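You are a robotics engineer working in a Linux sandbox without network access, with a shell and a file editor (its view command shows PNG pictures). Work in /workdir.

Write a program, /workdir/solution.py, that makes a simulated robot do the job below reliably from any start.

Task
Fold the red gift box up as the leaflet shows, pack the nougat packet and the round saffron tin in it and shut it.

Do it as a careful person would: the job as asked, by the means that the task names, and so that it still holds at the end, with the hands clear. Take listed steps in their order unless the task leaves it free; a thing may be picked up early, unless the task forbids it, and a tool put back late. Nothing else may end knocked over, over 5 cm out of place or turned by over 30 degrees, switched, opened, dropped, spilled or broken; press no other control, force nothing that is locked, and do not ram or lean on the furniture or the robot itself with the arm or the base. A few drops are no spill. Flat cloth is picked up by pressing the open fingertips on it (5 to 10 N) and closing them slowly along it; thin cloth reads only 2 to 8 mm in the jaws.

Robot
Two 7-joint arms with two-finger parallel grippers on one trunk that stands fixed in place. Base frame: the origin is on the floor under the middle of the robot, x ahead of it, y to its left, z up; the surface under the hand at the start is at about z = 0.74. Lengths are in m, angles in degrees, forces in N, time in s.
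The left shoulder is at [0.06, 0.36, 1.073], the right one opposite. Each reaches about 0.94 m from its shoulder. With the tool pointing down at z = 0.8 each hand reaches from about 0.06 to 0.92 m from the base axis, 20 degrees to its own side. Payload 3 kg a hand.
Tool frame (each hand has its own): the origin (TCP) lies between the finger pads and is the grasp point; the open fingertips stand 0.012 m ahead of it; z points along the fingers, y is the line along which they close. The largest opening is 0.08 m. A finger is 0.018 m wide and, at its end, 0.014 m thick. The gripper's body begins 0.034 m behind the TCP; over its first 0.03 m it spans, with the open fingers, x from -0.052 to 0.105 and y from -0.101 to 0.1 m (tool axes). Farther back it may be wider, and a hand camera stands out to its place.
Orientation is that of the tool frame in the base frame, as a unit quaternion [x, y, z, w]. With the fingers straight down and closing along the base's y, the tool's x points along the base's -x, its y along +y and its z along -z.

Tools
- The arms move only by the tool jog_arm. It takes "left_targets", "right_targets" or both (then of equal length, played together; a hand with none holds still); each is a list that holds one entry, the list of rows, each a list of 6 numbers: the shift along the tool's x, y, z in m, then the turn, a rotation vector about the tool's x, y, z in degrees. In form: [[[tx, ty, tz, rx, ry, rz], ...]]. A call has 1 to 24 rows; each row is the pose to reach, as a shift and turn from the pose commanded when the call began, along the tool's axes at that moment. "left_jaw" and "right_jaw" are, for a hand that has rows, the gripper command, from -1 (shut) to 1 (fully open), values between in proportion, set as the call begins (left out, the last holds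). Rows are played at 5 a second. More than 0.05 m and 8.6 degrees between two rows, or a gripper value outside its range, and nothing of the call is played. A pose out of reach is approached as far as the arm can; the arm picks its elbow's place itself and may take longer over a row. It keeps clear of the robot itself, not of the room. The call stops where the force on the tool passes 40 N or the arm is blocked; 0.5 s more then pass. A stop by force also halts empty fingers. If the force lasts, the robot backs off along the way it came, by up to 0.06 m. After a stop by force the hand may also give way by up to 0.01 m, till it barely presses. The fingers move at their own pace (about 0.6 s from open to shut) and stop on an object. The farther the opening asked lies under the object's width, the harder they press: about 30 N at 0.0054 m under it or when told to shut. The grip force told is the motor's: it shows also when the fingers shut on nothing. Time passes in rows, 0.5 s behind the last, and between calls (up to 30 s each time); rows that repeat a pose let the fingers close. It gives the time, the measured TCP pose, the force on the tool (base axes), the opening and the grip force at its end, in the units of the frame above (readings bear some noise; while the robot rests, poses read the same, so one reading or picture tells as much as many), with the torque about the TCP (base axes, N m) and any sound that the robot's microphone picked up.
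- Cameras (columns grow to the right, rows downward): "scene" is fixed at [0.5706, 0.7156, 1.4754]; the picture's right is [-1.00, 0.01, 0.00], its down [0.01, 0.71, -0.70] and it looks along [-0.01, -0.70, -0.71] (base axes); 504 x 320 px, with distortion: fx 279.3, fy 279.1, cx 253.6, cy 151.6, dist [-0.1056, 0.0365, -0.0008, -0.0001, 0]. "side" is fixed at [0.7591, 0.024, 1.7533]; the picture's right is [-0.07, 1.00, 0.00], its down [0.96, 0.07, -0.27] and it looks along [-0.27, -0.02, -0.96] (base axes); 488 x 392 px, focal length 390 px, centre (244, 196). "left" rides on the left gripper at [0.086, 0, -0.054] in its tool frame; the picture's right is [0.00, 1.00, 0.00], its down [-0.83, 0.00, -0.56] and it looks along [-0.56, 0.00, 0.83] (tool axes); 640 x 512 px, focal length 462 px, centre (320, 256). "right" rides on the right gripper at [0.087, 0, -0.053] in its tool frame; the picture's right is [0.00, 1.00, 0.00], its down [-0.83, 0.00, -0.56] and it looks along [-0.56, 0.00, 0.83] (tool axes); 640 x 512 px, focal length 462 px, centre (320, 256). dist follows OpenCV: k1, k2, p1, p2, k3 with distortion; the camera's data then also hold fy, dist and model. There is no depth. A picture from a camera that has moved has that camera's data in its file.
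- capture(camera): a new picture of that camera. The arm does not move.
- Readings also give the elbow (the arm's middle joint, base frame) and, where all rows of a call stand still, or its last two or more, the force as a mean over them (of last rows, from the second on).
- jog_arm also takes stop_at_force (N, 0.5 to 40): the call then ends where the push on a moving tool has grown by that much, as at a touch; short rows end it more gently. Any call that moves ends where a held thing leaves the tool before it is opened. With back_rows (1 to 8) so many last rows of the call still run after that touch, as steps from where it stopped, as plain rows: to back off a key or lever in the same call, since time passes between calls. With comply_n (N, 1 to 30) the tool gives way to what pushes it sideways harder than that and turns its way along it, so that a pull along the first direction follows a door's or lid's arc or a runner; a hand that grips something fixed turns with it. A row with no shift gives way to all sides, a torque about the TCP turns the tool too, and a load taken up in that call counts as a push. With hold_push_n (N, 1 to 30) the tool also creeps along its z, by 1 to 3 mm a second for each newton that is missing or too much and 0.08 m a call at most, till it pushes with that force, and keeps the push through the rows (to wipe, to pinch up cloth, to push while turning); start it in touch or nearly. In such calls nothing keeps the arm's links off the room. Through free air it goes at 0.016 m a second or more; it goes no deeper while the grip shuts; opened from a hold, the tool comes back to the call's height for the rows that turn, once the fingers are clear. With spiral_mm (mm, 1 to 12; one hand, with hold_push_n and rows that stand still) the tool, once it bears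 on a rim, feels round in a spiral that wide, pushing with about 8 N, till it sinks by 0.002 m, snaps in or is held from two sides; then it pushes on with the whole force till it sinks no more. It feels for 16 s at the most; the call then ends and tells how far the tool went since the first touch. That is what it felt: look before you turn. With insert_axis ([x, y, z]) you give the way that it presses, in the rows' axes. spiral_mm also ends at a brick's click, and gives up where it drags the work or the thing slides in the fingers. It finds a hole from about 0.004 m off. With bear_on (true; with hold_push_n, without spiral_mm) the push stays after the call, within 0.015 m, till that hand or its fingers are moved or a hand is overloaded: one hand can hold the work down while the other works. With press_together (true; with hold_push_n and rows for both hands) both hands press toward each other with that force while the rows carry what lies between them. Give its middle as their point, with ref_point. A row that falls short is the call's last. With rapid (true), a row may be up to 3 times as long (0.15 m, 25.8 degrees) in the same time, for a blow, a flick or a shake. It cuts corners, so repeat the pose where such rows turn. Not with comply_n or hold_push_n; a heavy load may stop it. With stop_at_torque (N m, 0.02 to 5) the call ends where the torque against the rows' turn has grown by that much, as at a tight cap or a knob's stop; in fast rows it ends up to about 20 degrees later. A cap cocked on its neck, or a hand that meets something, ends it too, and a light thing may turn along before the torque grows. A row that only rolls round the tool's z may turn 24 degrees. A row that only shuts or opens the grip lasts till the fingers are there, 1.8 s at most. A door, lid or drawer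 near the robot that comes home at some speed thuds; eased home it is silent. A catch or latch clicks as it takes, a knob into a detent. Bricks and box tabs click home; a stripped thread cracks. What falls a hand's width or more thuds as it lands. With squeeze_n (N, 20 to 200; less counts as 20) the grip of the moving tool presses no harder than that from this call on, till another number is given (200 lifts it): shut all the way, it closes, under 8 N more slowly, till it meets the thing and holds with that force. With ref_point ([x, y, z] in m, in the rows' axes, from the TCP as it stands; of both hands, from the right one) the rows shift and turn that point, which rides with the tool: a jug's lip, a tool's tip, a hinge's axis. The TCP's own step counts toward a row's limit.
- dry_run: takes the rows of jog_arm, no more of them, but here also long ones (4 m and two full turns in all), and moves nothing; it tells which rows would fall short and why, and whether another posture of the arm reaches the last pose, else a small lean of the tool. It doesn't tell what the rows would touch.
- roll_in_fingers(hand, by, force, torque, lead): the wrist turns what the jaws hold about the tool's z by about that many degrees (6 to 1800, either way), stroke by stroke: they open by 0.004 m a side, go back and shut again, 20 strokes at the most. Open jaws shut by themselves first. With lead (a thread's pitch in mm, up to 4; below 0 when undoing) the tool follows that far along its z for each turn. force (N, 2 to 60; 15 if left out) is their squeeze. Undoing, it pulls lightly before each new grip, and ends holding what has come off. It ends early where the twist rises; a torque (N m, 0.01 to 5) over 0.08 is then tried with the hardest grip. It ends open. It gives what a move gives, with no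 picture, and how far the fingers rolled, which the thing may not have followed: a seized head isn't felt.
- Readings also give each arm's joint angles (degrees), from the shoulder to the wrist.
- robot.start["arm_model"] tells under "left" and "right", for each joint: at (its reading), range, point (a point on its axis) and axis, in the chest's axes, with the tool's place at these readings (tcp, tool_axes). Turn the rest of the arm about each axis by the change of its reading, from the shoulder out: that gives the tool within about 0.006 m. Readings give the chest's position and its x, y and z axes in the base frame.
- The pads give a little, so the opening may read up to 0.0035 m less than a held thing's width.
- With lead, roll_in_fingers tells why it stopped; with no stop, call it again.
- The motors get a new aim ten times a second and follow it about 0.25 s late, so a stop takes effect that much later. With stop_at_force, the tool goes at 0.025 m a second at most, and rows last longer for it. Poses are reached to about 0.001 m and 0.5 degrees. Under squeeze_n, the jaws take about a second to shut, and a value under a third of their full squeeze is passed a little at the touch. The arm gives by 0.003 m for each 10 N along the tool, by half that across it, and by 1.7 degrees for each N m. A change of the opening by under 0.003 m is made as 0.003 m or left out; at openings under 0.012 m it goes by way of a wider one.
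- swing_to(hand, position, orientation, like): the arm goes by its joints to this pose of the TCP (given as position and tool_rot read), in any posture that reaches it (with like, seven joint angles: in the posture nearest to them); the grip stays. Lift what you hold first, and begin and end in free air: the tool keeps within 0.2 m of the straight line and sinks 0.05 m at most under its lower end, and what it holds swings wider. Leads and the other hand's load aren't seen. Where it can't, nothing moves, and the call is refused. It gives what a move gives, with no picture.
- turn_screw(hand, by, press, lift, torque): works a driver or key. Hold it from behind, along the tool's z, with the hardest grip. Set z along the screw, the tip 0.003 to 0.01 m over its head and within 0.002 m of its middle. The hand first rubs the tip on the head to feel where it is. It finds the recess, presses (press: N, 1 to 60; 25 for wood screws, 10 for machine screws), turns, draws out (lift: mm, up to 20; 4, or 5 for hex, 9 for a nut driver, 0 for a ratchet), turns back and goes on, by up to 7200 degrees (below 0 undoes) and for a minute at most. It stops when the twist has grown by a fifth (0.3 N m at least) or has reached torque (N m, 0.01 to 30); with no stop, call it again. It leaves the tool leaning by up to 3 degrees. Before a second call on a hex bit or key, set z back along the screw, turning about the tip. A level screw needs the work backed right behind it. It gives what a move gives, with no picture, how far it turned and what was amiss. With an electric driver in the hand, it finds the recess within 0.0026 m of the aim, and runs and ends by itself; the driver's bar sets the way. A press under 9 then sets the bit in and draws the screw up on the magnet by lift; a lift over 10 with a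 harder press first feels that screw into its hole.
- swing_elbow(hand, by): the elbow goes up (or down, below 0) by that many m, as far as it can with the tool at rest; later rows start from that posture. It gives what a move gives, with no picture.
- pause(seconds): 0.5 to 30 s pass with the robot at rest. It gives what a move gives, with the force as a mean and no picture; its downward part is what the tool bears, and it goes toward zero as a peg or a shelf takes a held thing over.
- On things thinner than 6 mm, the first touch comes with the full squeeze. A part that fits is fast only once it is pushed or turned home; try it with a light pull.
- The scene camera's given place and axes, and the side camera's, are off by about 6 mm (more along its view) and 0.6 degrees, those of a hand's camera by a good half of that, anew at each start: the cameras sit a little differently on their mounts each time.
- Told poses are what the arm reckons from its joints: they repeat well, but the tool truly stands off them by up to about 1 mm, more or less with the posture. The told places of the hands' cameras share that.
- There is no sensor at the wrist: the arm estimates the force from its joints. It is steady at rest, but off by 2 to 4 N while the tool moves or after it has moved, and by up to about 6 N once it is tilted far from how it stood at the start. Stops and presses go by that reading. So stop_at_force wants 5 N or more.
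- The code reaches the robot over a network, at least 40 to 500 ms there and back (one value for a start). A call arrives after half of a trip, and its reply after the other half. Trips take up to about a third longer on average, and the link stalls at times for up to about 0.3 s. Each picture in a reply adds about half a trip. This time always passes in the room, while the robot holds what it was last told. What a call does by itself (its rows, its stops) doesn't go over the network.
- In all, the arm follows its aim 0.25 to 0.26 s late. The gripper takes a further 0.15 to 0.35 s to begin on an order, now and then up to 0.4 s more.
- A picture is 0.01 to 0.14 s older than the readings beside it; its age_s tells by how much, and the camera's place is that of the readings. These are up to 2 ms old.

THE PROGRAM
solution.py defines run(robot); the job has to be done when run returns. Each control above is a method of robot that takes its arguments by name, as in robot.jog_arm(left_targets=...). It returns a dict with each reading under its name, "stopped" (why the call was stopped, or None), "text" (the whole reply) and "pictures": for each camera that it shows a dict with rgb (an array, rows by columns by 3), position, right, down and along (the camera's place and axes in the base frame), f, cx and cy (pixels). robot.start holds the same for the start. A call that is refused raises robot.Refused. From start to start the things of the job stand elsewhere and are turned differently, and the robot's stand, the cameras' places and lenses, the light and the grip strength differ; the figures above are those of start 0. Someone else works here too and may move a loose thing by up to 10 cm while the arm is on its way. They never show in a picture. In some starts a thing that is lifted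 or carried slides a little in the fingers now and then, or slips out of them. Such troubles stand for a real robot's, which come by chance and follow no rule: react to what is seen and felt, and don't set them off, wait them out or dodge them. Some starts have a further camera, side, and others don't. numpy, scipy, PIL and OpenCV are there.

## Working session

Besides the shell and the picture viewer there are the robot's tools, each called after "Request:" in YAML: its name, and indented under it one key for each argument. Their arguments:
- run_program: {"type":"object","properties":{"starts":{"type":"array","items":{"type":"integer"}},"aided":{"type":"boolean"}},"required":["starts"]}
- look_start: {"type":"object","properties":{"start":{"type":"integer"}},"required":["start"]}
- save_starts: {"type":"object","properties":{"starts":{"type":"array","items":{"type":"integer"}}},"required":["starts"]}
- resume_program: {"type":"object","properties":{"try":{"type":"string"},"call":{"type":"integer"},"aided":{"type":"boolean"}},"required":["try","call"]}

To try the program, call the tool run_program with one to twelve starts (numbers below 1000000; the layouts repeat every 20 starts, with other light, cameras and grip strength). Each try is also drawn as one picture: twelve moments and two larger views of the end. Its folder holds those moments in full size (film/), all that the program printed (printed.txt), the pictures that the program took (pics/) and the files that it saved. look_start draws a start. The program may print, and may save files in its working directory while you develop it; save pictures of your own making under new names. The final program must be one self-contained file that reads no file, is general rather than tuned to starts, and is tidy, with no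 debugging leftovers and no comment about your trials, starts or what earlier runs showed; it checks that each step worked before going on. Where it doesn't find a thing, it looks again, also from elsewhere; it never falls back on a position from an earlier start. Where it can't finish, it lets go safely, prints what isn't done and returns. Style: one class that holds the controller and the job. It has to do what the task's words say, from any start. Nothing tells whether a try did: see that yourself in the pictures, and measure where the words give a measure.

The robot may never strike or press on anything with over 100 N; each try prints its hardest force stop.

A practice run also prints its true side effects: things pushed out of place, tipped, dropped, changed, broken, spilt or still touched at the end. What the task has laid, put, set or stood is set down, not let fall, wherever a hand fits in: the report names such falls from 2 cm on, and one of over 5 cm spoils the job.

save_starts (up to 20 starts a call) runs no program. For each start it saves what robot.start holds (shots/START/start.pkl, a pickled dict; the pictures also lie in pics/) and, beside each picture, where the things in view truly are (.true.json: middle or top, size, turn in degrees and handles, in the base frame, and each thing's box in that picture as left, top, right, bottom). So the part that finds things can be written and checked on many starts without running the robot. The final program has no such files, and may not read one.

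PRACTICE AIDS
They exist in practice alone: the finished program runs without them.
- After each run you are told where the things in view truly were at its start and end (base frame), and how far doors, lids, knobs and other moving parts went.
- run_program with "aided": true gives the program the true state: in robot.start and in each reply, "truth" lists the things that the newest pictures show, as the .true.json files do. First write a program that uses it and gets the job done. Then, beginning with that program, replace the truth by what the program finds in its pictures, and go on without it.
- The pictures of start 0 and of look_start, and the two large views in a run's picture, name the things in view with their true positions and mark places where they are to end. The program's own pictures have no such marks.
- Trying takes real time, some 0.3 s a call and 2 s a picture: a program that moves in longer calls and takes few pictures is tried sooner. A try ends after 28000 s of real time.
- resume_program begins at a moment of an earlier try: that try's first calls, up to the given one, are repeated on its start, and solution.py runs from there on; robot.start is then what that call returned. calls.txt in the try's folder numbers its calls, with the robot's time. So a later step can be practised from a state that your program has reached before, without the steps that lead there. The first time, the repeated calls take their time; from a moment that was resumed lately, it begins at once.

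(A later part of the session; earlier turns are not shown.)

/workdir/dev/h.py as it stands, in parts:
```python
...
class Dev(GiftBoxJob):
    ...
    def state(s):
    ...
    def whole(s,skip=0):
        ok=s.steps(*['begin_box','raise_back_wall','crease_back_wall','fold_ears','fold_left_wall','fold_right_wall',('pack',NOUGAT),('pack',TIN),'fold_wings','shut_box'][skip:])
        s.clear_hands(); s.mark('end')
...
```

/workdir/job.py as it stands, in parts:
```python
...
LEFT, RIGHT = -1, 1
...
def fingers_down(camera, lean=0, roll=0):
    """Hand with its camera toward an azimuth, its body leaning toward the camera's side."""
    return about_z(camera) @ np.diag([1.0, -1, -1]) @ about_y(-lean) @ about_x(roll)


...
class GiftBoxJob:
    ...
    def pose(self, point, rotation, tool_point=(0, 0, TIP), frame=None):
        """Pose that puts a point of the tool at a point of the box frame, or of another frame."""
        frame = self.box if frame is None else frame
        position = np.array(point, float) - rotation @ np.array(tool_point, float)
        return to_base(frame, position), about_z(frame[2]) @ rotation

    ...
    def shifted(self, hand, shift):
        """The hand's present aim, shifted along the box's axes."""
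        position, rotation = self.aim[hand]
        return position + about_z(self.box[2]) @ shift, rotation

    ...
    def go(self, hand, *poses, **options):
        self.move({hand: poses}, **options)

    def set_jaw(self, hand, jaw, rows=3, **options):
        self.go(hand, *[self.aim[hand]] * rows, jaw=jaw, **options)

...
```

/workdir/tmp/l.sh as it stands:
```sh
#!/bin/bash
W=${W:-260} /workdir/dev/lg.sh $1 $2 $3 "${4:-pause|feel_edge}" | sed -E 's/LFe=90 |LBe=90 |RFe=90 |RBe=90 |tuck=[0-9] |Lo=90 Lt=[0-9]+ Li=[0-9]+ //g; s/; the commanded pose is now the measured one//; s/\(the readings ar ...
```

```bash
cd /workdir; sed -n 940,1387p job.py
```

```text
        """
        before, top = self.clicks, self.measured(hand)[0][2]
        for push in (28, 28, 30, 30, 32, 32):
            for jaw, newtons in ((4, 0), (None, push), (None, push), (8, 0), (None, push), (None, 5)):
                if self.clicks > before or self.measured(hand)[0][2] < top - 9:
                    return
                with suppress(Stopped):
                    load = dict(hold_push_n=newtons, bear_on=True) if newtons else {}
                    self.set_jaw(hand, jaw, rows=8, jolts=0, **load)

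    def fold_side_wall(self, hand):
        """Raises a side panel, rolls its inner half over the ears and clicks its tabs home."""
        rotation = fingers_down(-90)

        def finger(x, z, jaw=0, y=-3):
            return self.pose((hand * x, y, z), rotation, (0, hand * (THICK + jaw / 2), TIP))

        def curling(outer, inner, jaw):
            x, z = ((86, 1) + 61.5 * np.array(cos_sin(outer)) + 5 * np.array(cos_sin(outer + inner / 2))
                    + 38 * np.array(cos_sin(outer + inner)) + cos_sin(outer + inner - 90))
            return finger(x, z, jaw)

        def astride(x, z):
            return self.pose((hand * x, -3, z), rotation)

        self.go(hand, finger(220, 130, y=-20), jaw=0)
        self.refit(PANEL_EDGES[PANEL_EDGES[:, 0] * hand > 0])
        self.go(hand, finger(220, 60, y=-20))
        if hand == LEFT:
            self.set_elbow(hand)
        self.lift_edge(hand, rotation, (hand * 150, -20), (hand, 0), 62, top=80)
        for jaw, angles in ((0, ((5, 78), (20, 70), (30, 66), (40, 62))), (14, ((50, 60),)),
                            (28, ((62, 58),)), (42, ((75, 60),)), (52, ((88, 68), (90, 80), (90, 90)))):
            self.go(hand, *[curling(outer, inner, jaw) for outer, inner in angles], jaw=jaw, step=12)
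        for angle in (10, 35, 55, 70, 82):
            c, s = cos_sin(angle)
            jaw = 7.5 + 44 * c
            self.go(hand, *[astride(88 - jaw / 2, max(65 - 46 * s, 21))] * 2, jaw=jaw, step=8,
                    squeeze_n=20)
        self.go(hand, *[astride(84.5, 21)] * 4, jaw=7.5)
        self.click_tabs(hand)
        self.go(hand, *[astride(84, 21)] * 4, astride(84, 125), jaw=24)
        self.swing(hand, self.pose((hand * 170, -40, 140), rotation))

    def lock_side_wall(self, hand):
        before = self.clicks
        self.insist(hand, partial(self.fold_side_wall, hand), lambda: self.clicks > before,
                    "the tabs of a side wall do not click in")

    def fold_left_wall(self):
        self.stop_pressing(RIGHT)
        self.refit()
        self.pinch_front(RIGHT)
        self.lock_side_wall(LEFT)

    def fold_right_wall(self):
        self.pinch_front(LEFT)
        self.release_front(RIGHT)
        self.slide_by_front(FOR_RIGHT_WALL)
        self.set_elbow(LEFT)
        self.lock_side_wall(RIGHT)
        self.slide_by_front(FOR_PACKING)
        self.release_front(LEFT)

    # ---- Packing ----

    def find_gift(self, gift):
        """Looks down on the table beside the box, from one place after another."""
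        best, place = 0.05, None
        for x, y in ((470, -190), (600, -170), (520, -360), (370, -200), (500, -20)):
            self.go(RIGHT, (np.array([x, y, 330.0]), fingers_down(180, -20)), jaw=68)
            contrast, seen = self.spot(*self.look(RIGHT), gift, (x - 20, y), 250, (BOARD / 2,))
            if contrast > best:
                best, place = contrast, seen
            if best > 0.1:
                break
        if place is None:
            raise Trouble(f"the {gift.name} is not to be seen")
        return place

    def sight_gift(self, gift, near, floors):
        """Place of a gift under the right hand, with the view that shows it.

        Glare may dim the print; a dim one counts if it is where the gift was last seen.
        """
        view, = self.look(RIGHT)
        contrast, place = self.spot(view, gift, near, 40, floors)
        if contrast < gift.contrast and np.hypot(*np.subtract(place, near)[:2]) > 6:
            raise Trouble(f"the {gift.name} is no longer where it was")
        return place, view

    def take_gift(self, gift):
        def over(z):
            return self.pose((gift.off_middle, 0, floor + 9 + z), fingers_down(0, 5), frame=place)

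        place, floor = self.find_gift(gift), BOARD
        if self.beside_box(place):
            self.move_box(OFF_THE_GIFTS)
            place = self.find_gift(gift)
        if self.beside_box(place):
            raise Trouble(f"the {gift.name} lies where the box is in the hand's way")
        self.go(RIGHT, over(150), over(90))
        place, view = self.sight_gift(gift, place, np.arange(0, 13, 1.5))
        beside = to_base(place, grid(range(-20, 21, 5), (-36, 36), BOARD / 2))
        floor = BOARD * (1 - self.sample(view, view["mat"], beside).mean())
        self.go(RIGHT, over(60), over(32))
        doubt = 3 + min(floor, BOARD - floor)
        place, _ = self.sight_gift(gift, place, floor + np.arange(-doubt, doubt + 1, 1.5))
        self.go(RIGHT, over(28))
        self.go(RIGHT, over(0), stop_at_force=8)
        self.set_jaw(RIGHT, 0, rows=6, squeeze_n=20)
        self.go(RIGHT, over(35), step=20, carrying=True)
        if not self.holds(gift):
            raise Slipped(f"the {gift.name} is not between the fingers")

    def holds(self, gift):
        return abs(self.opening(RIGHT) - gift.width) < 5

    def put_gift(self, gift):
        x, y = np.subtract(gift.slot, (0, gift.off_middle))

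        def tips(x, y, z):
            return self.pose((x, y, z), about_y(gift.roll) @ fingers_down(-90, 5))

        way = [self.aim[RIGHT], tips(245, -25, 65), tips(170, -25, 95), tips(x, y - 10, 95)]
        self.go(RIGHT, *way[1:], step=25, carrying=True)
        if not self.box_in_place():
            self.go(RIGHT, *way[-2::-1], step=25, carrying=True)
            raise Trouble("the box is no longer where it was")
        self.go(RIGHT, tips(x, y, 80), tips(x, y, gift.tips_z + 22), step=25, carrying=True)
        with suppress(Stopped):
            self.go(RIGHT, tips(x, y, gift.tips_z), stop_at_force=8, carrying=True)
        self.set_jaw(RIGHT, self.opening(RIGHT) + 4.5, rows=4)
        self.go(RIGHT, tips(x, y, 75), step=20)

    def locate_box(self):
        """Finds the folded box by its foot, looking again from higher up where that is needed."""
        known = self.box
        for corner in ((105, -85, 135), (140, -100, 260)):
            self.go(RIGHT, self.pose(corner, fingers_down(-45), frame=known))
            views = self.look(RIGHT)
            match, self.box = self.search(views, FOOT, FOOT[:3], known[2] + np.arange(-45, 46, 3))
            if match > 0.5 and self.fit_box(views, FOOT_EDGES, 0.5) > 25:
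                return
        raise Trouble("the box is not to be seen")

    def box_in_place(self):
        """Whether the left hand, waiting beside the box, still sees its foot where it was."""
        known = self.box
        agreeing = self.fit_box(self.look(LEFT), FOOT_EDGES * (-1, 1, -1, 1), 0.5)
        seen, self.box = self.box, known
        return agreeing > 20 and np.abs(np.subtract(seen, known)).max() < 8

    def move_box(self, goal):
        self.go(RIGHT, self.pose((200, -60, 200), fingers_down(-90)))
        self.rise(LEFT, 270)
        self.go(LEFT, self.at_front_wall(LEFT, -70, 270, 170))
        self.pinch_front(LEFT)
        self.slide_by_front(goal)
        self.release_front(LEFT)
        self.locate_box()

    def check_box(self):
        """Finds the box and slides it back to its place for packing if it is not there."""
        self.locate_box()
        off = np.subtract(self.box, FOR_PACKING)
        if np.hypot(*off[:2]) > 20 or abs(off[2]) > 8:
            self.move_box(FOR_PACKING)

    def beside_box(self, place):
        """Whether the gripper's body would come down on the box if the hand took a gift there."""
        x, y, _ = np.abs(to_frame(self.box, at_height(place[:2], 0)))
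        return np.hypot(max(x - 87, 0), max(y - 57, 0)) < 108

    def packed(self, gift):
        """Whether the right hand, looking in over the front wall, sees a gift on the box's floor."""
        for viewpoint in ((0, -25, 130), (40, -25, 150)):
            self.go(RIGHT, self.pose(viewpoint, fingers_down(-90, -5)))
            contrast, place = self.spot(*self.look(RIGHT), gift, self.box, 80, np.arange(CARD, 25, 2))
            x, y, _ = to_frame(self.box, at_height(place[:2], 0))
            if contrast > gift.contrast and abs(x) < 62 and abs(y) < 36:
                return True
        return False

    def set_down(self, gift):
        """Lowers a gift that the right hand holds onto whatever is under it, and leaves it there."""
        if self.holds(gift):
            with suppress(Stopped):
                self.go(RIGHT, self.shifted(RIGHT, (0, 0, 18 - self.aim[RIGHT][0][2])), stop_at_force=8)
            self.set_jaw(RIGHT, gift.width + 5, rows=4)
        self.rise(RIGHT, 190)

    def make_room(self):
        """Sets the tin aside if it lies where a finger has to go down beside the packet."""
        nougat, tin = self.find_gift(NOUGAT), self.find_gift(TIN)
        along, across, _ = to_frame(nougat, at_height(tin[:2], 0))
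        if abs(along - NOUGAT.off_middle) < 42 and abs(across) < 82:
            self.take_gift(TIN._replace(yaws=(nougat[2] % 180 + 90,)))
            position, rotation = self.aim[RIGHT]
            aside = to_base(nougat, (along, np.copysign(92, across), position[2]))
            self.go(RIGHT, (aside, rotation), step=20, carrying=True)
            self.set_down(TIN)

    def pack(self, gift):
        for attempt in range(9):
            try:
                self.check_box()
                if attempt and self.packed(gift):
                    return
                if gift is NOUGAT:
                    self.make_room()
                self.take_gift(gift)
                self.put_gift(gift)
            except Trouble as trouble:
                print(f"Looking again: {trouble}")
                self.set_down(gift)
        raise Trouble(f"the {gift.name} does not get into the box")

    # ---- The lid ----

    def fold_wing(self, hand):
        """The rear finger sweeps a wing forward, then both fingers crease it against the lid."""
        rotation = mirrored(hand, 0, 55)

        def sweeping(angle, radius, gap=0):
            c, s = cos_sin(angle)
            off = 1 + gap
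            return self.pose((hand * (78 + radius * c + off * s), 55 - radius * s + off * c, 121), rotation,
                             (-9, hand * (24 + np.interp(angle, (70, 110), (THICK, 0))), TIP))

        def tips(x, y, z=121):
            return self.pose((hand * x, y, z), rotation, (-9, 0, TIP))

        self.go(hand, self.pose((hand * 230, -20, 150), rotation), jaw=48)
        self.set_elbow(hand)
        self.go(hand, self.pose((hand * 220, 105, 130), rotation), sweeping(0, 75, 14), sweeping(0, 36, 14))
        self.go(hand, *[sweeping(angle, np.interp(angle, (0, 65, 135), (36, 42, 34)))
                        for angle in range(0, 136, 15)], step=10)
        for jaw in (32, 22, 10):
            self.go(hand, *[tips(54, 56.5 - jaw / 2)] * 2, jaw=jaw, squeeze_n=20)
        self.wait(3)
        self.go(hand, tips(54, 51.5), tips(54, 50), tips(60, 46), tips(100, 46, 131), jaw=40, step=8)
        self.go(hand, self.pose((hand * 170, 20, 170), rotation))

    def wing_folded(self, hand):
        self.go(hand, self.pose((hand * 150, -40, 240), mirrored(hand, 0, 10)))
        return self.bare(hand, grid(hand * np.arange(102, 123, 4), 54, range(115, 141, 5)))

    def keep_rim(self):
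        """Finds the box, and takes a new hold on its rim if it has got away from the left hand."""
        known = self.box
        self.locate_box()
        if np.abs(np.subtract(self.box, known)).max() > 5 or self.force(LEFT)[2] < 10:
            self.go(LEFT, self.shifted(LEFT, (0, 0, 11)), self.shifted(LEFT, (-110, 0, 90)), step=12)
            self.locate_box()
            self.hold_rim(LEFT)

    def fold_wings(self):
        def fold_right_wing():
            self.keep_rim()
            self.fold_wing(RIGHT)

        def right_wing_folded():
            self.keep_rim()
            return self.wing_folded(RIGHT)

        self.check_box()
        try:
            self.pinch_front(RIGHT)
        except Trouble as trouble:
            print(f"Looking again: {trouble}")
            self.rise(RIGHT, 190)
            self.check_box()
            self.pinch_front(RIGHT)
        self.insist(LEFT, partial(self.fold_wing, LEFT), partial(self.wing_folded, LEFT),
                    "the left wing of the lid does not stay folded")
        self.hold_rim(LEFT)
        self.release_front(RIGHT)
        self.insist(RIGHT, fold_right_wing, right_wing_folded,
                    "the right wing of the lid does not stay folded")

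    @staticmethod
    def on_tuck(lid, tuck, distance):
        """Point of the tuck flap, for the lid's angle from upright and the flap's angle to the lid."""
        (c1, s1), (c2, s2) = cos_sin(lid), cos_sin(lid + tuck)
        return np.array([10, 56.5 - 110 * s1 - distance * s2, 63 + 110 * c1 + distance * c2])

    def fold_tuck(self):
        """Bends the tuck flap forward between the fingers, then creases it with the palm."""
        def gripping(lid, tuck, distance=35):
            return self.pose(self.on_tuck(lid, tuck, distance), about_x(lid + tuck) @ fingers_down(0),
                             (0, 0, 0))

        def palming(lid, tuck, shift=(0, 0, 0)):
            return self.pose(self.on_tuck(lid, tuck, 54) + shift,
                             about_x(max(0, lid + tuck - 90)) @ fingers_down(0), (0, 40, -34))

        self.go(RIGHT, self.pose((170, 20, 270), fingers_down(0, 25)), gripping(0, 0, 85), gripping(0, 0),
                jaw=60)
        self.set_jaw(RIGHT, 20, rows=2)
        self.set_jaw(RIGHT, 0, rows=4, squeeze_n=20)
        if not self.holds_card(RIGHT):
            raise Trouble("the tuck flap is not between the fingers")
        self.go(RIGHT, *[gripping(-tuck / 4, tuck) for tuck in (10, 20, 30, 40, *[50] * 10)])
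        self.go(RIGHT, *[gripping(-12.5, 50)] * 3, palming(-3, 25, (0, -22, 15)), jaw=80)
        self.go(RIGHT, palming(-5, 35), palming(-8, 50), palming(-14, 70), palming(-18, 90),
                palming(-20, 108), palming(-20, 125), step=10)
        self.wait(5)
        self.go(RIGHT, palming(-15, 105), palming(-8, 80), palming(-8, 80, (0, 0, 65)), step=15)

    def tuck_folded(self):
        """Whether the right hand sees the tuck flap reach forward from the top of the lid."""
        self.go(RIGHT, self.pose((10, 70, 235), fingers_down(0)), jaw=58)
        flap = np.array([self.on_tuck(-10, 71, distance) for distance in range(22, 41, 3)])
        card, _ = self.shows(*self.look(RIGHT), flap + grid(range(-72, -63, 2), 0, 0))
        return card.mean() > 0.5

    def close_lid(self):
        """Wedges lid and tuck flap between the fingers and leads the flap in behind the front wall."""
        def rear_tip(point, jaw, roll=0, lean=0):
            return self.pose(point, about_x(roll) @ fingers_down(0, lean), (0, -jaw / 2, TIP))

        def astride(lid):
            roll = max(lid - 31, 0)
            behind, before = np.tan(np.radians([lid - roll, 60 - lid + roll]))
            depth = 28 / (behind + before)
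            off = about_x(roll) @ (0, 1 + depth * behind, -depth)
            return rear_tip(self.on_tuck(lid, 0, 0) + off, 30, roll)

        def on_lid(lid, jaw, roll=0):
            return rear_tip(self.on_tuck(lid, 0, -27) + (0, 0, 1), jaw, roll)

        self.go(RIGHT, rear_tip((10, 105, 222), 58, -12, 14), jaw=58)
        self.go(RIGHT, rear_tip((10, 105, 160), 58, -12, 10), step=8)
        self.go(RIGHT, *[rear_tip((10, 77, 162), 30, -12, 5)] * 3, jaw=30, step=8, squeeze_n=200)
        self.go(RIGHT, *[astride(lid) for lid in (0, 7)], step=6)
        self.stop_pressing(LEFT)
        self.go(RIGHT, *[astride(lid) for lid in (15, 23, 31, 40, 49, 58, 66)], step=8)
        self.go(RIGHT, on_lid(68, 30, 24), on_lid(71, 30, 14), step=4, turn=5)
        self.go(RIGHT, *[on_lid(73, 46, 6)] * 2, on_lid(76, 46), jaw=46)
        self.go(RIGHT, *[on_lid(lid, 46) for lid in (80, 84, 87, 89)], step=2)
        self.go(RIGHT, self.shifted(RIGHT, (0, 0, 60)), step=8)

    def reopen_lid(self):
        """Lifts the lid by the edge of a tuck flap that has stayed outside, and holds the box again."""
        def lifting(lid, shift=(0, 0, 0)):
            rotation = about_x(np.clip(lid + 20, 0, 35)) @ fingers_down(0)
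            return self.pose(self.on_tuck(lid, 62, 55) + shift, rotation, (0, -THICK, TIP - 22))

        self.go(RIGHT, lifting(66, (0, -40, 110)), lifting(66, (0, -30, 0)), jaw=0)
        self.go(RIGHT, *[lifting(lid) for lid in range(66, -35, -10)], step=12)
        self.wait(5)
        self.go(RIGHT, lifting(0), lifting(0, (0, 0, 65)), step=20)
        self.hold_rim(LEFT)

    def press_lid_home(self):
        def over(z):
            return self.pose((10, -36, 64 + z), fingers_down(0))

        self.go(RIGHT, over(70), over(10), jaw=0, step=15)
        self.press(RIGHT, over, 13)
        self.wait(4)
        self.go(RIGHT, over(10), over(65), step=20)

    def is_shut(self):
        """Whether no card stands up over the box's top or out before its front wall."""
        self.rise(RIGHT, 240, jaw=0)
        self.locate_box()
        self.go(RIGHT, self.pose((120, -75, 180), fingers_down(0, 15)), jaw=80)
        view, = self.look(RIGHT)
        above = grid(-78, range(-50, -9, 5), range(74, 85, 5))
        before = grid(range(-50, 51, 10), range(-71, -64, 3), (15, 25))
        return all(self.shows(view, points)[0].mean() < 0.15 for points in (above, before))

    def shut_box(self):
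        self.insist(RIGHT, self.fold_tuck, self.tuck_folded, "the tuck flap does not stay folded")
        for _ in range(3):
            with suppress(Stopped):
                self.close_lid()
            if self.is_shut():
                self.insist(RIGHT, self.press_lid_home, self.is_shut, "the lid does not stay shut")
                return
            self.reopen_lid()
        raise Trouble("the tuck flap does not go in behind the front wall")

    # ---- The job ----

    def begin_box(self):
        """Fetches the blank and folds its front wall, starting anew if the blank has shifted."""
        for _ in range(3):
            self.fetch_blank()
            upright = {hand: (self.aim[hand], self.reading[NAME[hand] + "_joint angles"]) for hand in NAME}
            try:
                self.pin_blank()
                self.fold_front_wall()
                return
            except Trouble as trouble:
                print(f"Looking again: {trouble}")
            self.go(RIGHT, self.shifted(RIGHT, (0, -40, 20)), self.shifted(RIGHT, (0, -50, 120)))
            self.rise(LEFT, 200)
            for hand in (RIGHT, LEFT):
                self.swing(hand, *upright[hand])
        raise Trouble("the front wall does not come up")

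    def fold_back_wall(self):
        self.raise_back_wall()
        self.crease_back_wall()

    def fold_ears(self):
        """Each hand folds both ears of its side while the other presses the box down."""
        for hand in NAME:
            for fold, end in ((self.fold_front_ear, -1), (self.fold_back_ear, 1)):
                self.steady_for_ears(-hand)
                self.insist(hand, partial(fold, hand), partial(self.ear_stands, hand, end),
                            "an ear does not stay folded in")
        self.steady_for_ears(RIGHT)
        self.straighten_walls()

    def clear_hands(self):
        """Lets go of whatever card the hands hold and lifts them off the box."""
        for hand in NAME:
            with suppress(Trouble, self.robot.Refused):
                self.set_jaw(hand, self.opening(hand) + 30, rows=4)
                self.rise(hand, 250)

    def work(self):
        steps = (("fold up the front wall", self.begin_box),
                 ("fold up the back wall", self.fold_back_wall),
                 ("fold in the ears", self.fold_ears),
                 ("fold and lock the left wall", self.fold_left_wall),
                 ("fold and lock the right wall", self.fold_right_wall),
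                 ("pack the nougat packet", partial(self.pack, NOUGAT)),
                 ("pack the saffron tin", partial(self.pack, TIN)),
                 ("fold the wings of the lid", self.fold_wings),
                 ("shut the lid", self.shut_box))
        for number, (_, step) in enumerate(steps):
            try:
                step()
            except (Trouble, self.robot.Refused) as trouble:
                print(f"Stopped: {trouble}. Not done: {'; '.join(what for what, _ in steps[number:])}.")
                break
        else:
            print("The box is folded, packed and shut.")
        self.clear_hands()


def run(robot):
    GiftBoxJob(robot).work()
```

```bash
cd /workdir; cat dev/h.py; cat tmp/harness_stub.py; cat tmp/s.sh; ls runs | tail -20
```

```text
"""Practice harness: logs the job against the truth, saves states for resuming."""
import sys,pickle,glob,os,time,traceback
sys.path.insert(0,'/workdir')
import numpy as np
import job
from job import *
np.set_printoptions(precision=1,suppress=True,linewidth=220)
SHORT={'front wall':'F','back wall':'B','lid':'lid','tuck flap':'tuck','left front ear':'LFe','right front ear':'RFe','left back ear':'LBe','right back ear':'RBe','left outer wall':'Lo','left wall top':'Lt','left inner wall':'Li','right outer wall':'Ro','right wall top':'Rt','right inner wall':'Ri','left lid wing':'Lw','right lid wing':'Rw'}
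class Spy:
    def __init__(s,r): s.r=r; s.start=r.start; s.n=0; s.truth={}; s.now={}; s.Refused=r.Refused; s.see(r.start); s.worst=[999,0,0]
    def see(s,r):
        if 'truth' in r: s.now={t['name']:t for t in r['truth']}; s.truth.update(s.now)
    def __getattr__(s,k):
        f=getattr(s.r,k)
        def g(**a):
            r=f(**a); s.n+=1; s.see(r); s.after(k,a,r); return r
        return g
class Dev(GiftBoxJob):
    verbose=True
    def __init__(s,robot,resume=None,at=None,box=None):
        spy=Spy(robot); spy.after=s.after; s.said=None; s.out=open('log.txt','w')
        if resume:
            st=pickle.load(open('/workdir/runs/%03d_start%d/state_%03d.pkl'%resume,'rb')); s.__dict__.update(dict(clicks=0,leaflet=ACROSS*0+800,on_panel=RIGHT),**st); s.robot=spy; spy.n=at or resume[2]
            if at: s.reading=robot.start; s.aim={h:s.measured(h) for h in NAME}; s.box=s.box if box is None else box
        else: super().__init__(spy)
    def log(s,*a): print(*a,file=s.out,flush=True)
    def say(s,*a): s.log(*a); print(*a)
    def state(s):
        b=s.robot.truth.get('red gift box'); o=''
        if b and s.box is not None:
            e=to_frame(s.box,np.array(b['centre'])*1000-TABLE); o='[%+.0f %+.0f %+.0f%s] '%(e[0],e[1],wrapped(b['yaw']-s.box[2]),' tilt%d'%b['tilt'] if b['tilt'] else '')
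        for k,v in SHORT.items():
            t=s.robot.truth.get('red gift box '+k)
            if t and abs(t['now'])>2.5: o+='%s=%.0f '%(v,t['now'])
        for k in('nougat packet','round saffron tin'):
            t=s.robot.truth.get(k)
            if t and s.box is not None and getattr(s,'items',0): o+='%s%s%s '%(k[:3],to_frame(s.box,np.array(t['centre'])*1000-TABLE).round().astype(int),'tilt%d'%t['tilt'] if t.get('tilt') else '')
        return o
    def find_gift(s,g): s.items=1; return super().find_gift(g)
    def spot(s,v,g,*a):
        r=super().spot(v,g,*a); t=s.robot.truth.get('round saffron tin' if g is TIN or g.name==TIN.name else g.name)
        s.log('   spot %.2f'%r[0],np.array(r[1]),t and np.array(t['centre'][:2])*1000-r[1][:2]); return r
    def after(s,k,a,r):
        f=sys._getframe(2); names=[]
        while f and len(names)<3:
            if f.f_code.co_filename.endswith('job.py') and f.f_code.co_name not in('order','move','go','set_jaw','look','wait','<listcomp>'): names.append('%s:%d'%(f.f_code.co_name,f.f_lineno))
            f=f.f_back
        o='#%d %s %s'%(s.robot.n,k[:5],names[0] if names else '')
        if k=='capture': o+=' '+a['camera']
        else:
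            s.reading=r
            for h in NAME:
                if NAME[h]+'_targets' in a or a.get('hand')==NAME[h]:
                    q=r[NAME[h]+'_joint angles']; F=s.force(h) if s.box is not None else np.zeros(3)
                    o+=' | %s p%s F%s w%.0f q4 %.0f q6 %.0f q7 %.0f'%(NAME[h][0],to_frame((0,0,0) if s.box is None else s.box,s.measured(h)[0]).round().astype(int),F.round().astype(int),s.opening(h),q[3],q[5],q[6])
            for l in r['text'].split('\n'):
                if not l.startswith(('t:','left_','right_','chest','left joints','right joints','stops so far')): o+='\n   >> '+l[:250]
            if r['stopped'] and 'left the tool' not in r['stopped']: print('STOP',s.robot.n,names,r['stopped'][:90])
        if k=='jog_arm' and s.box is not None and getattr(s,'idle_forces',1):
            for h in NAME:
                if NAME[h]+'_targets' not in a and np.abs(s.force(h)).max()>7: o+=' (idle %s F%s)'%(NAME[h][0],s.force(h).round().astype(int))
        st=s.state()
        if st!=s.said: o+='\n      '+st
        s.said=st; s.log(o)
    def mark(s,tag):
        pickle.dump({k:v for k,v in s.__dict__.items() if k not in('robot','out')},open('state_%03d.pkl'%s.robot.n,'wb'))
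        (s.say if tag=='end' else s.log)('== %d t%.0f %s %s'%(s.robot.n,s.reading['t'],tag,s.state()))
    def fit_box(s,*a,**k):
        n=super().fit_box(*a,**k)
        if sys._getframe(1).f_code.co_name=='refit': s.counts=getattr(s,'counts',[])+[n]; return n
        s.log('   fit',n,np.array(s.box),s.state()[:14],*['%s %s'%(c[0],np.r_[e[:3],e[3:]*10]) for c,e in s.mount_error.items() if k.get('calibrate')]); return n
    def refit(s,*a,**k):
        s.counts=[]; r=super().refit(*a,**k); s.log('   fit',s.counts[0],max(s.counts),np.array(s.box),s.state()[:14]); return r
    def locate_leaflet(s):
        super().locate_leaflet(); s.log('   leaflet',s.leaflet[::8].astype(int),'goal',s.route()[-1])
    def search(s,*a):
        r=super().search(*a); s.log('   match %.2f'%r[0]); return r
    def feel_edge(s,hand,finger,outward,expected):
        r=super().feel_edge(hand,finger,outward,expected); s.log('   felt %+.1f low %.1f'%(r[0]-expected,r[1]),s.state()[:14]); return r
    def shows(s,v,P):
        r=super().shows(v,P); s.log('   shows card %.2f mat %.2f edge %.2f'%(r[0].mean(),r[1].mean(),(1-r[0]-r[1]).max(axis=0).mean())); return r
    def whole(s,skip=0):
        ok=s.steps(*['begin_box','raise_back_wall','crease_back_wall','fold_ears','fold_left_wall','fold_right_wall',('pack',NOUGAT),('pack',TIN),'fold_wings','shut_box'][skip:])
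        s.clear_hands(); s.mark('end')
    fine=()
    def move(s,ways,**k):
        f=sys._getframe(1)
        while f.f_code.co_name in('go','set_jaw'): f=f.f_back
        if f.f_code.co_name not in s.fine: return super().move(ways,**k)
        for ps in zip(*ways.values()): super().move({h:[p] for h,p in zip(ways,ps)},**k)
    def steps(s,*steps):
        for st in steps:
            name,*args=st if isinstance(st,tuple) else (st,)
            try: getattr(s,name)(*args)
            except Trouble as e: s.say('TROUBLE',name,e); return False
            s.mark(name+''.join(' %s'%(getattr(a,'name',a),) for a in args))
        return True
import sys; sys.path.insert(0,"/workdir")
from dev.h import *
def run(robot): Dev(robot).whole()
#!/bin/bash
W=${W:-400} /workdir/tmp/l.sh $1 $2 $3 "${4:-pause}" | sed -E 's/(LFe|RFe|LBe|RBe|Lo|Lt|Li|Ro|Rt|Ri)=(8|9)[0-9] //g' | cut -c1-${C:-170}
118_start306
118_start307
119_start307
120_start307
121_start13
121_start7
122_start320
122_start321
122_start322
122_start323
122_start324
122_start325
122_start326
122_start327
122_start328
122_start329
122_start330
122_start331
123_start322
123_start331
```

```bash
cd /workdir; ls runs/123_start331 | head -30; grep -n "^==" runs/123_start331/log.txt; C=200 tmp/s.sh 123_331 $(grep "^==" runs/123_start331/log.txt | sed -n 8p | awk '{print $2}') $(grep "^==" runs/123_start331/log.txt | sed -n 9p | awk '{print $2}')
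```

```text
calls.txt
film
film.png
log.txt
pics
printed.txt
solution.py
state_124.pkl
state_161.pkl
state_168.pkl
state_243.pkl
state_293.pkl
state_343.pkl
state_422.pkl
state_451.pkl
state_496.pkl
state_537.pkl
state_541.pkl
167:== 124 t202 begin_box [-0 +1 -1] F=87 LFe=-9 RFe=-9 
224:== 161 t271 raise_back_wall [-0 +1 +0] F=87 B=69 tuck=3 LFe=-9 RFe=-9 
237:== 168 t298 crease_back_wall [-0 +1 +0] F=87 B=89 tuck=3 LFe=-9 RFe=-9 LBe=-9 RBe=-9 
354:== 243 t479 fold_ears [-1 +0 +0] F=88 B=90 tuck=3 LFe=98 RFe=94 LBe=91 RBe=91 
436:== 293 t557 fold_left_wall [-1 -1 +0] F=90 B=89 tuck=3 LFe=90 RFe=94 LBe=90 RBe=91 Lo=90 Lt=89 Li=90 
519:== 343 t648 fold_right_wall [-1 +1 +0] F=90 B=89 tuck=3 LFe=90 RFe=90 LBe=90 RBe=90 Lo=90 Lt=89 Li=90 Ro=90 Rt=89 Ri=90 
637:== 422 t792 pack nougat packet [+1 -1 -0] F=90 B=89 tuck=3 LFe=90 RFe=90 LBe=90 RBe=90 Lo=90 Lt=89 Li=90 Ro=90 Rt=89 Ri=90 nou[-29   4  12] rou[531 -80  18] 
681:== 451 t844 pack saffron tin [+1 -1 -0] F=90 B=89 tuck=3 LFe=90 RFe=90 LBe=90 RBe=90 Lo=90 Lt=89 Li=90 Ro=90 Rt=89 Ri=90 nou[-29   4  12] rou[29 -3 11] 
754:== 496 t934 fold_wings [+1 -1 -1] F=90 B=90 LFe=90 RFe=90 LBe=90 RBe=90 Lo=90 Lt=89 Li=90 Ro=90 Rt=89 Ri=90 Lw=93 Rw=94 nou[-29   4  12] rou[29 -3 11] 
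823:== 537 t1019 shut_box [+1 -1 +0] F=89 B=91 lid=91 tuck=88 LFe=90 RFe=90 LBe=90 RBe=90 Lo=90 Lt=89 Li=90 Ro=90 Rt=89 Ri=90 Lw=93 Rw=94 nou[-29   4  12] rou[29 -2 11] 
828:== 541 t1026 end [+1 -1 +0] F=89 B=91 lid=91 tuck=88 LFe=90 RFe=90 LBe=90 RBe=90 Lo=90 Lt=89 Li=90 Ro=90 Rt=89 Ri=90 Lw=93 Rw=94 nou[-29   4  12] rou[29 -2 11] 
#451 packed:1118 right spot 0.58 [489.7 185.7 180. ] [-1.7 0.3]
#452 locate_box:1079 r p[105 -85 148] F[-1 0 0] w54
#454 locate_box:1080 right match 0.77 fit 67 [491.2 215.1 -89.7] [+1 -1 -0] F=9
#455 pinch_front:693 r p[45 -64 52] F[-1 0 0] w40
#456 pinch_front:695 r p[45 -57 52] F[-1 0 -1] w16
#457 pinch_front:696 r p[45 -57 52] F[-1 0 0] w8
#458 pinch_front:697 r p[45 -57 52] F[-1 0 -1] w2 [+1 -1 -0] nou[-30 4 12] rou[29 -3 11]
#459 pinch_front:698 r p[45 -57 52] F[0 -1 4] w2
#460 fold_wing:1173 l p[-240 -20 157] F[0 -1 1] w48 [+1 -1 -0] nou[-30 3 12] rou[29 -3 11]
#461 swing set_elbow:299 l p[-239 -20 157] F[1 -1 1] w48 [+0 -1 -0] nou[-30 3 12] rou[28 -3 11]
#462 fold_wing:1175 l p[-130 107 121] F[2 0 1] w48
#463 fold_wing:1176 l p[-71 54 121] F[-1 1 2] w48 [+1 -1 -0] lid=-3 Lw=127 nou[-30 4 12] rou[28 -3 11]
#464 fold_wing:1179 l p[-70 40 121] F[-1 0 2] w32 [+1 -1 -0] Lw=126 nou[-30 4 12] rou[28 -3 11]
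#465 fold_wing:1179 l p[-70 45 121] F[-1 0 1] w21 [+0 -1 -0] Lw=139 nou[-30 4 12] rou[28 -3 11]
#466 fold_wing:1179 l p[-70 51 121] F[0 -1 0] w9 [+0 -1 -0] Lw=162 nou[-30 4 12] rou[28 -2 11]
#468 fold_wing:1181 l p[-116 45 131] F[0 0 0] w40 [+0 -1 -0] Lw=93 nou[-30 4 12] rou[28 -2 11]
#469 fold_wing:1182 l p[-181 19 178] F[2 1 1] w40 [+0 -1 -0] Lw=93 nou[-30 4 12] rou[28 -2 11]
#470 wing_folded:1185 l p[-153 -41 252] F[1 0 1] w40
#472 bare:467 left shows card 0.00 mat 1.00 edge 0.00
#473 hold_rim:673 l p[-150 -31 138] F[0 -1 1] w30 [+0 -1 -0] Lw=93 nou[-30 3 12] rou[28 -3 11]
#474 hold_rim:675 l p[-87 -31 89] F[1 0 1] w30 [+0 -1 -0] Lw=93 nou[-30 4 12] rou[28 -2 11]
#475 press:306 l p[-88 -31 78] F[1 -2 12] w30
#476 press:306 l p[-89 -30 78] F[1 -1 20] w30
#477 release_front:703 r p[169 -70 131] F[-1 0 -1] w28 (idle l F[1 -2 20])
#478 locate_box:1079 r p[105 -84 148] F[0 0 0] w28 (idle l F[1 -1 19])
#480 locate_box:1080 right match 0.78 fit 67 [490.9 215.5 -89.3] [+0 -1 -1] F=9
#481 fold_wing:1173 r p[240 -19 158] F[-3 1 -2] w48 (idle l F[-1 -1 20]) [+0 -1 -1] Lw=93 nou[-29 4 12] rou[28 -2 11]
#482 swing set_elbow:299 r p[240 -20 158] F[-2 1 -2] w48
#483 fold_wing:1175 r p[129 109 122] F[-2 0 0] w48 (idle l F[-1 -1 20])
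#484 fold_wing:1176 r p[70 55 121] F[-2 0 -2] w48 (idle l F[-2 -1 20]) [+0 -1 -1] lid=-4 Lw=93 Rw=131 nou[-29 3 12] rou[28 -3 11]
#485 fold_wing:1179 r p[69 41 122] F[0 2 -1] w23 (idle l F[-1 -2 20]) [+0 -1 -1] Lw=93 Rw=140 nou[-29 3 12] rou[28 -3 11]
#486 fold_wing:1179 r p[69 46 122] F[-2 1 -2] w21 (idle l F[-1 -2 20]) [+0 -1 -1] Lw=93 Rw=143 nou[-29 3 12] rou[28 -3 11]
#487 fold_wing:1179 r p[69 51 122] F[-3 1 -1] w10 (idle l F[-1 -2 20]) [+0 -1 -1] Lw=93 Rw=163 nou[-29 3 12] rou[28 -3 11]
#489 fold_wing:1181 r p[115 46 132] F[-4 1 -3] w40 (idle l F[-1 -2 20]) [+0 -1 -1] Lw=93 Rw=94 nou[-29 4 12] rou[28 -3 11]
#490 fold_wing:1182 r p[179 21 178] F[-2 1 -3] w40 (idle l F[0 -2 20]) [+0 -1 -1] Lw=93 Rw=94 nou[-29 4 12] rou[28 -3 11]
#491 locate_box:1079 r p[105 -85 149] F[0 0 1] w40 (idle l F[0 -3 21])
#493 locate_box:1080 right match 0.73 fit 67 [491.1 215.9 -89.4] [+1 -1 -1] F=9
#494 wing_folded:1185 r p[152 -40 253] F[-1 0 1] w40 (idle l F[0 -3 19]) [+1 -1 -1] Lw=93 Rw=94 nou[-29 4 12] rou[29 -3 11]
#496 bare:467 right shows card 0.00 mat 1.00 edge 0.00
```

```bash
cd /workdir; cat > solution.py <<'EOF'
import sys; sys.path.insert(0,"/workdir")
from dev.h import *
class T(Dev):
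    a=b=0
    def box_in_place(s):
        if not s.a:
            s.a=1; home=s.aim[LEFT]; R=fingers_down(180)
            s.go(LEFT,s.pose((-150,-60,130),R),s.pose((-130,-25,30),R),jaw=0)
            s.go(LEFT,s.pose((-68,-25,30),R),step=5)
            s.go(LEFT,s.pose((-130,-25,30),R),s.pose((-150,-60,130),R),home); s.set_jaw(LEFT,28)
            s.say('pushed',s.state())
        r=super().box_in_place(); s.say('in place',r); return r
    def fold_wing(s,hand):
        if hand==RIGHT and not s.b:
            s.b=1; home=s.aim[LEFT]; R=fingers_down(0)
            s.go(LEFT,s.shifted(LEFT,(0,0,20)))
            s.go(RIGHT,s.pose((110,-110,130),R),s.pose((70,-85,25),R),jaw=0)
            s.go(RIGHT,s.pose((70,-45,25),R),step=5)
            s.go(RIGHT,s.pose((70,-85,25),R),s.pose((150,-70,150),R))
            with suppress(Stopped): s.go(LEFT,home,step=3)
            s.say('pushed',s.state())
        return super().fold_wing(hand)
def run(robot): T(robot,resume=(123,331,422)).whole(7)
EOF
```

```text
(no output)
```

Request:
resume_program:
  try: "123_start331"
  call: 422
  aided: true

```text
start 331: the program ran to its end; ended at 864 s after 31 calls; force stops 2, the hardest at 40 N; side effects: none; picture: runs/124_start331/film.png
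truly, at the start (base frame, m): red gift box middle [0.454, 0.089, 0.741], turned -99.0 degrees; nougat packet middle [0.375, -0.197, 0.759], turned 15.0 degrees; red gift box inside top [0.458, 0.089, 0.742], turned -99.0 degrees; round saffron tin middle [0.407, -0.289, 0.758], turned 27.0 degrees; red gift box left back ear middle [0.555, 0.183, 0.741], turned to 0.0 degrees (shut 90.0, open 0.0); red gift box left outer wall middle [0.472, 0.205, 0.741], turned to -0.0 degrees (shut 90.0, open 0.0); red gift box left wall top middle [0.477, 0.238, 0.741], turned to 0.0 degrees (shut 90.0, open 0.0); red gift box left lid wing middle [0.642, 0.162, 0.741], turned to 0.0 degrees (shut 90.0, open 0.0); red gift box left inner wall middle [0.482, 0.27, 0.741], turned to 0.0 degrees (shut 90.0, open 0.0); red gift box back wall middle [0.54, 0.076, 0.741], turned to -0.0 degrees (shut 90.0, open 0.0); red gift box lid middle [0.625, 0.063, 0.741], turned to 0.0 degrees (shut 90.0, open 0.0); red gift box left front ear middle [0.387, 0.209, 0.741], turned to -0.0 degrees (shut 90.0, open 0.0); red gift box front wall middle [0.369, 0.103, 0.741], turned to 0.0 degrees (shut 90.0, open 0.0); red gift box tuck flap middle [0.707, 0.05, 0.741], turned to -0.0 degrees (shut 90.0, open 0.0); red gift box right back ear middle [0.522, -0.031, 0.741], turned to 0.0 degrees (shut 90.0, open 0.0); red gift box right lid wing middle [0.611, -0.037, 0.741], turned to 0.0 degrees (shut 90.0, open 0.0)
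truly, at the end (base frame, m): red gift box middle [0.5, 0.204, 0.741], turned -96.0 degrees; nougat packet middle [0.507, 0.233, 0.752], turned -4.0 degrees; red gift box inside top [0.504, 0.203, 0.742], turned -96.0 degrees; round saffron tin middle [0.482, 0.181, 0.751], turned 27.0 degrees; red gift box tuck flap middle [0.56, 0.198, 0.94], turned to 2.6 degrees (shut 90.0, open 0.0); red gift box left wall top middle [0.508, 0.287, 0.803], turned to 89.2 degrees (shut 90.0, open 0.0); red gift box lid middle [0.558, 0.198, 0.858], turned to -1.5 degrees (shut 90.0, open 0.0); red gift box left lid wing middle [0.569, 0.298, 0.859], turned to -1.5 degrees (shut 90.0, open 0.0); red gift box left front ear middle [0.477, 0.29, 0.77], turned to 89.5 degrees (shut 90.0, open 0.0); red gift box left outer wall middle [0.508, 0.289, 0.772], turned to 89.6 degrees (shut 90.0, open 0.0); red gift box left inner wall middle [0.508, 0.284, 0.773], turned to 90.2 degrees (shut 90.0, open 0.0); red gift box right lid wing middle [0.548, 0.097, 0.859], turned to 0.1 degrees (shut 90.0, open 0.0); red gift box left back ear middle [0.539, 0.284, 0.771], turned to 89.5 degrees (shut 90.0, open 0.0); red gift box right wall top middle [0.491, 0.12, 0.803], turned to 89.4 degrees (shut 90.0, open 0.0); red gift box front wall middle [0.444, 0.209, 0.772], turned to 90.2 degrees (shut 90.0, open 0.0); red gift box right inner wall middle [0.492, 0.123, 0.773], turned to 89.9 degrees (shut 90.0, open 0.0)
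truly, parts that move: red gift box left back ear turns from 90 (shut) to 0 (open) degrees: 0 at the start, -22.4 to 155.6 on the way, 89.5 at the end; red gift box left outer wall turns from 90 (shut) to 0 (open) degrees: -0 at the start, -0.6 to 90.5 on the way, 89.6 at the end; red gift box left wall top turns from 90 (shut) to 0 (open) degrees: 0 at the start, -0.4 to 89.4 on the way, 89.2 at the end; red gift box left lid wing turns from 90 (shut) to 0 (open) degrees: 0 at the start, -1.5 to 1.1 on the way, -1.5 at the end; red gift box left inner wall turns from 90 (shut) to 0 (open) degrees: 0 at the start, 0 to 141.1 on the way, 90.2 at the end; red gift box back wall turns from 90 (shut) to 0 (open) degrees: -0 at the start, -0 to 150 on the way, 89.4 at the end; red gift box lid turns from 90 (shut) to 0 (open) degrees: 0 at the start, -1.5 to 7.6 on the way, -1.5 at the end; red gift box left front ear turns from 90 (shut) to 0 (open) degrees: -0 at the start, -22.5 to 167.3 on the way, 89.5 at the end
Looking again: a pose is out of reach
STOP 442 ['set_down:1128', 'pack:1155'] stopped in row 3 (right hand): the force on the tool changed by as much as was asked; the 
STOP 443 ['set_down:1128', 'pack:1155'] stopped in row 24 (left hand): the force on the tool passed its limit at 40 N (the reading
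TROUBLE pack a pose is out of reach
STOP 448 ['rise:322', 'clear_hands:1363'] stopped in row 6 (right hand): the force on the tool passed its limit at 40 N (the reading
== 453 t864 end [+11 +9 -6] F=90 B=89 tuck=3 LFe=90 RFe=90 LBe=90 RBe=90 Lo=90 Lt=89 Li=90 Ro=90 Rt=89 Ri=90 nou[-18  16  12] rou[34 -9 11]
```

```bash
cd /workdir; C=260 tmp/s.sh 124_331 422 460
```

```text
#423 locate_box:1079 r p[106 -85 148] F[0 -1 2] w53 [+1 -1 -0] nou[-29 4 12] rou[531 -80 18]
#425 locate_box:1080 right match 0.77 fit 67 [491.2 215.1 -89.7] [+1 -1 -0] F=9
#426 find_gift:1010 r p[405 -23 330] F[-1 0 -1] w68
#428 find_gift:1011 right spot 0.18 [415.3 -318.5 180. ] [-1.3 2.5]
#429 take_gift:1041 r p[533 -81 120] F[0 -1 0] w68
#431 sight_gift:1025 right spot 0.45 [414.9 -316.1 180. ] [-0.9 0.1]
#432 take_gift:1045 r p[530 -80 58] F[-2 -2 0] w68
#434 sight_gift:1025 right spot 0.37 [415.2 -316.5 180. ] [-1.2 0.5]
#435 take_gift:1048 r p[531 -80 54] F[-1 0 1] w68
#436 take_gift:1049 r p[531 -80 26] F[0 -1 2] w68
#437 take_gift:1050 r p[531 -80 25] F[0 -1 2] w50
#438 take_gift:1051 r p[531 -80 61] F[-1 -1 1] w50 [+1 -1 -0] nou[-29 4 12] rou[531 -80 54]
#439 put_gift:1065 r p[28 -13 108] F[0 -2 0] w50 [+1 -1 -0] nou[-29 4 12] rou[28 -13 101]tilt3
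#440 put_gift:1066 l p[-131 -26 42] F[1 2 0] w0 [+0 +6 -5] nou[-30 13 12] rou[29 -13 101]tilt3
#441 put_gift:1066 l p[-127 -26 42] F[0 1 0] w0 >> left hand out of reach, approached as far as the arm can: row 2 (row 2: the arm would meet the other arm; short by 0.006 m and 0.0 degrees)
#442 set_down:1128 r p[29 -14 48] F[1 0 0] w50 >> stopped in row 3 (right hand): the force on the tool changed by as much as was asked; the commanded pose now lies on the row's line, as far along as the tool got [+0 +6 -5] nou[-30 13 12] rou[29 -13 40]tilt3
#443 set_down:1128 l p[-107 -23 40] F[1 1 0] w10 >> stopped in row 24 (left hand): LIMIT at 40 N  (hand on the other arm) [+11 +9 -6] nou[-18 16 12] rou[41 -8 38]
#444 set_down:1128 r p[34 -10 48] F[19 2 5] w50 (idle l F[-16 -2 -3]) [+11 +9 -6] nou[-18 16 12] rou[34 -10 40]tilt1
#445 set_down:1129 r p[34 -10 48] F[20 2 4] w56 (idle l F[-17 -2 -3]) [+11 +9 -6] nou[-18 16 12] rou[34 -9 11]
#446 rise:322 r p[34 -12 77] F[14 2 -6] w56 >> right hand out of reach, approached as far as the arm can: row 2 (row 2: the arm would meet the other arm; short by 0.013 m and 0.0 degrees) (idle l F[-14 0 8]) TROUBLE pack a pose is out of reach
#447 clear_hands:1362 l p[-112 -22 43] F[-14 0 7] w30 (idle r F[15 2 -5])
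#448 rise:322 l p[-114 -24 134] F[-2 -1 2] w30 >> stopped in row 6 (right hand): LIMIT at 40 N  (hand on the other arm)
#449 rise:322 r p[33 -9 126] F[4 -1 -1] w56
#450 rise:322 r p[33 -10 161] F[5 0 -2] w56
#451 rise:322 r p[32 -10 185] F[5 -1 -1] w56 >> right hand out of reach, approached as far as the arm can: row 18 (row 18: the arm would meet the other arm; short by 0.004 m and 0.0 degrees)
#452 clear_hands:1362 r p[32 -10 185] F[5 -1 -1] w80
#453 rise:322 r p[32 -10 185] F[5 -1 -1] w80 >> right hand out of reach, approached as far as the arm can: row 1 (row 1: the arm would meet the other arm; short by 0.02 m and 0.0 degrees)
```

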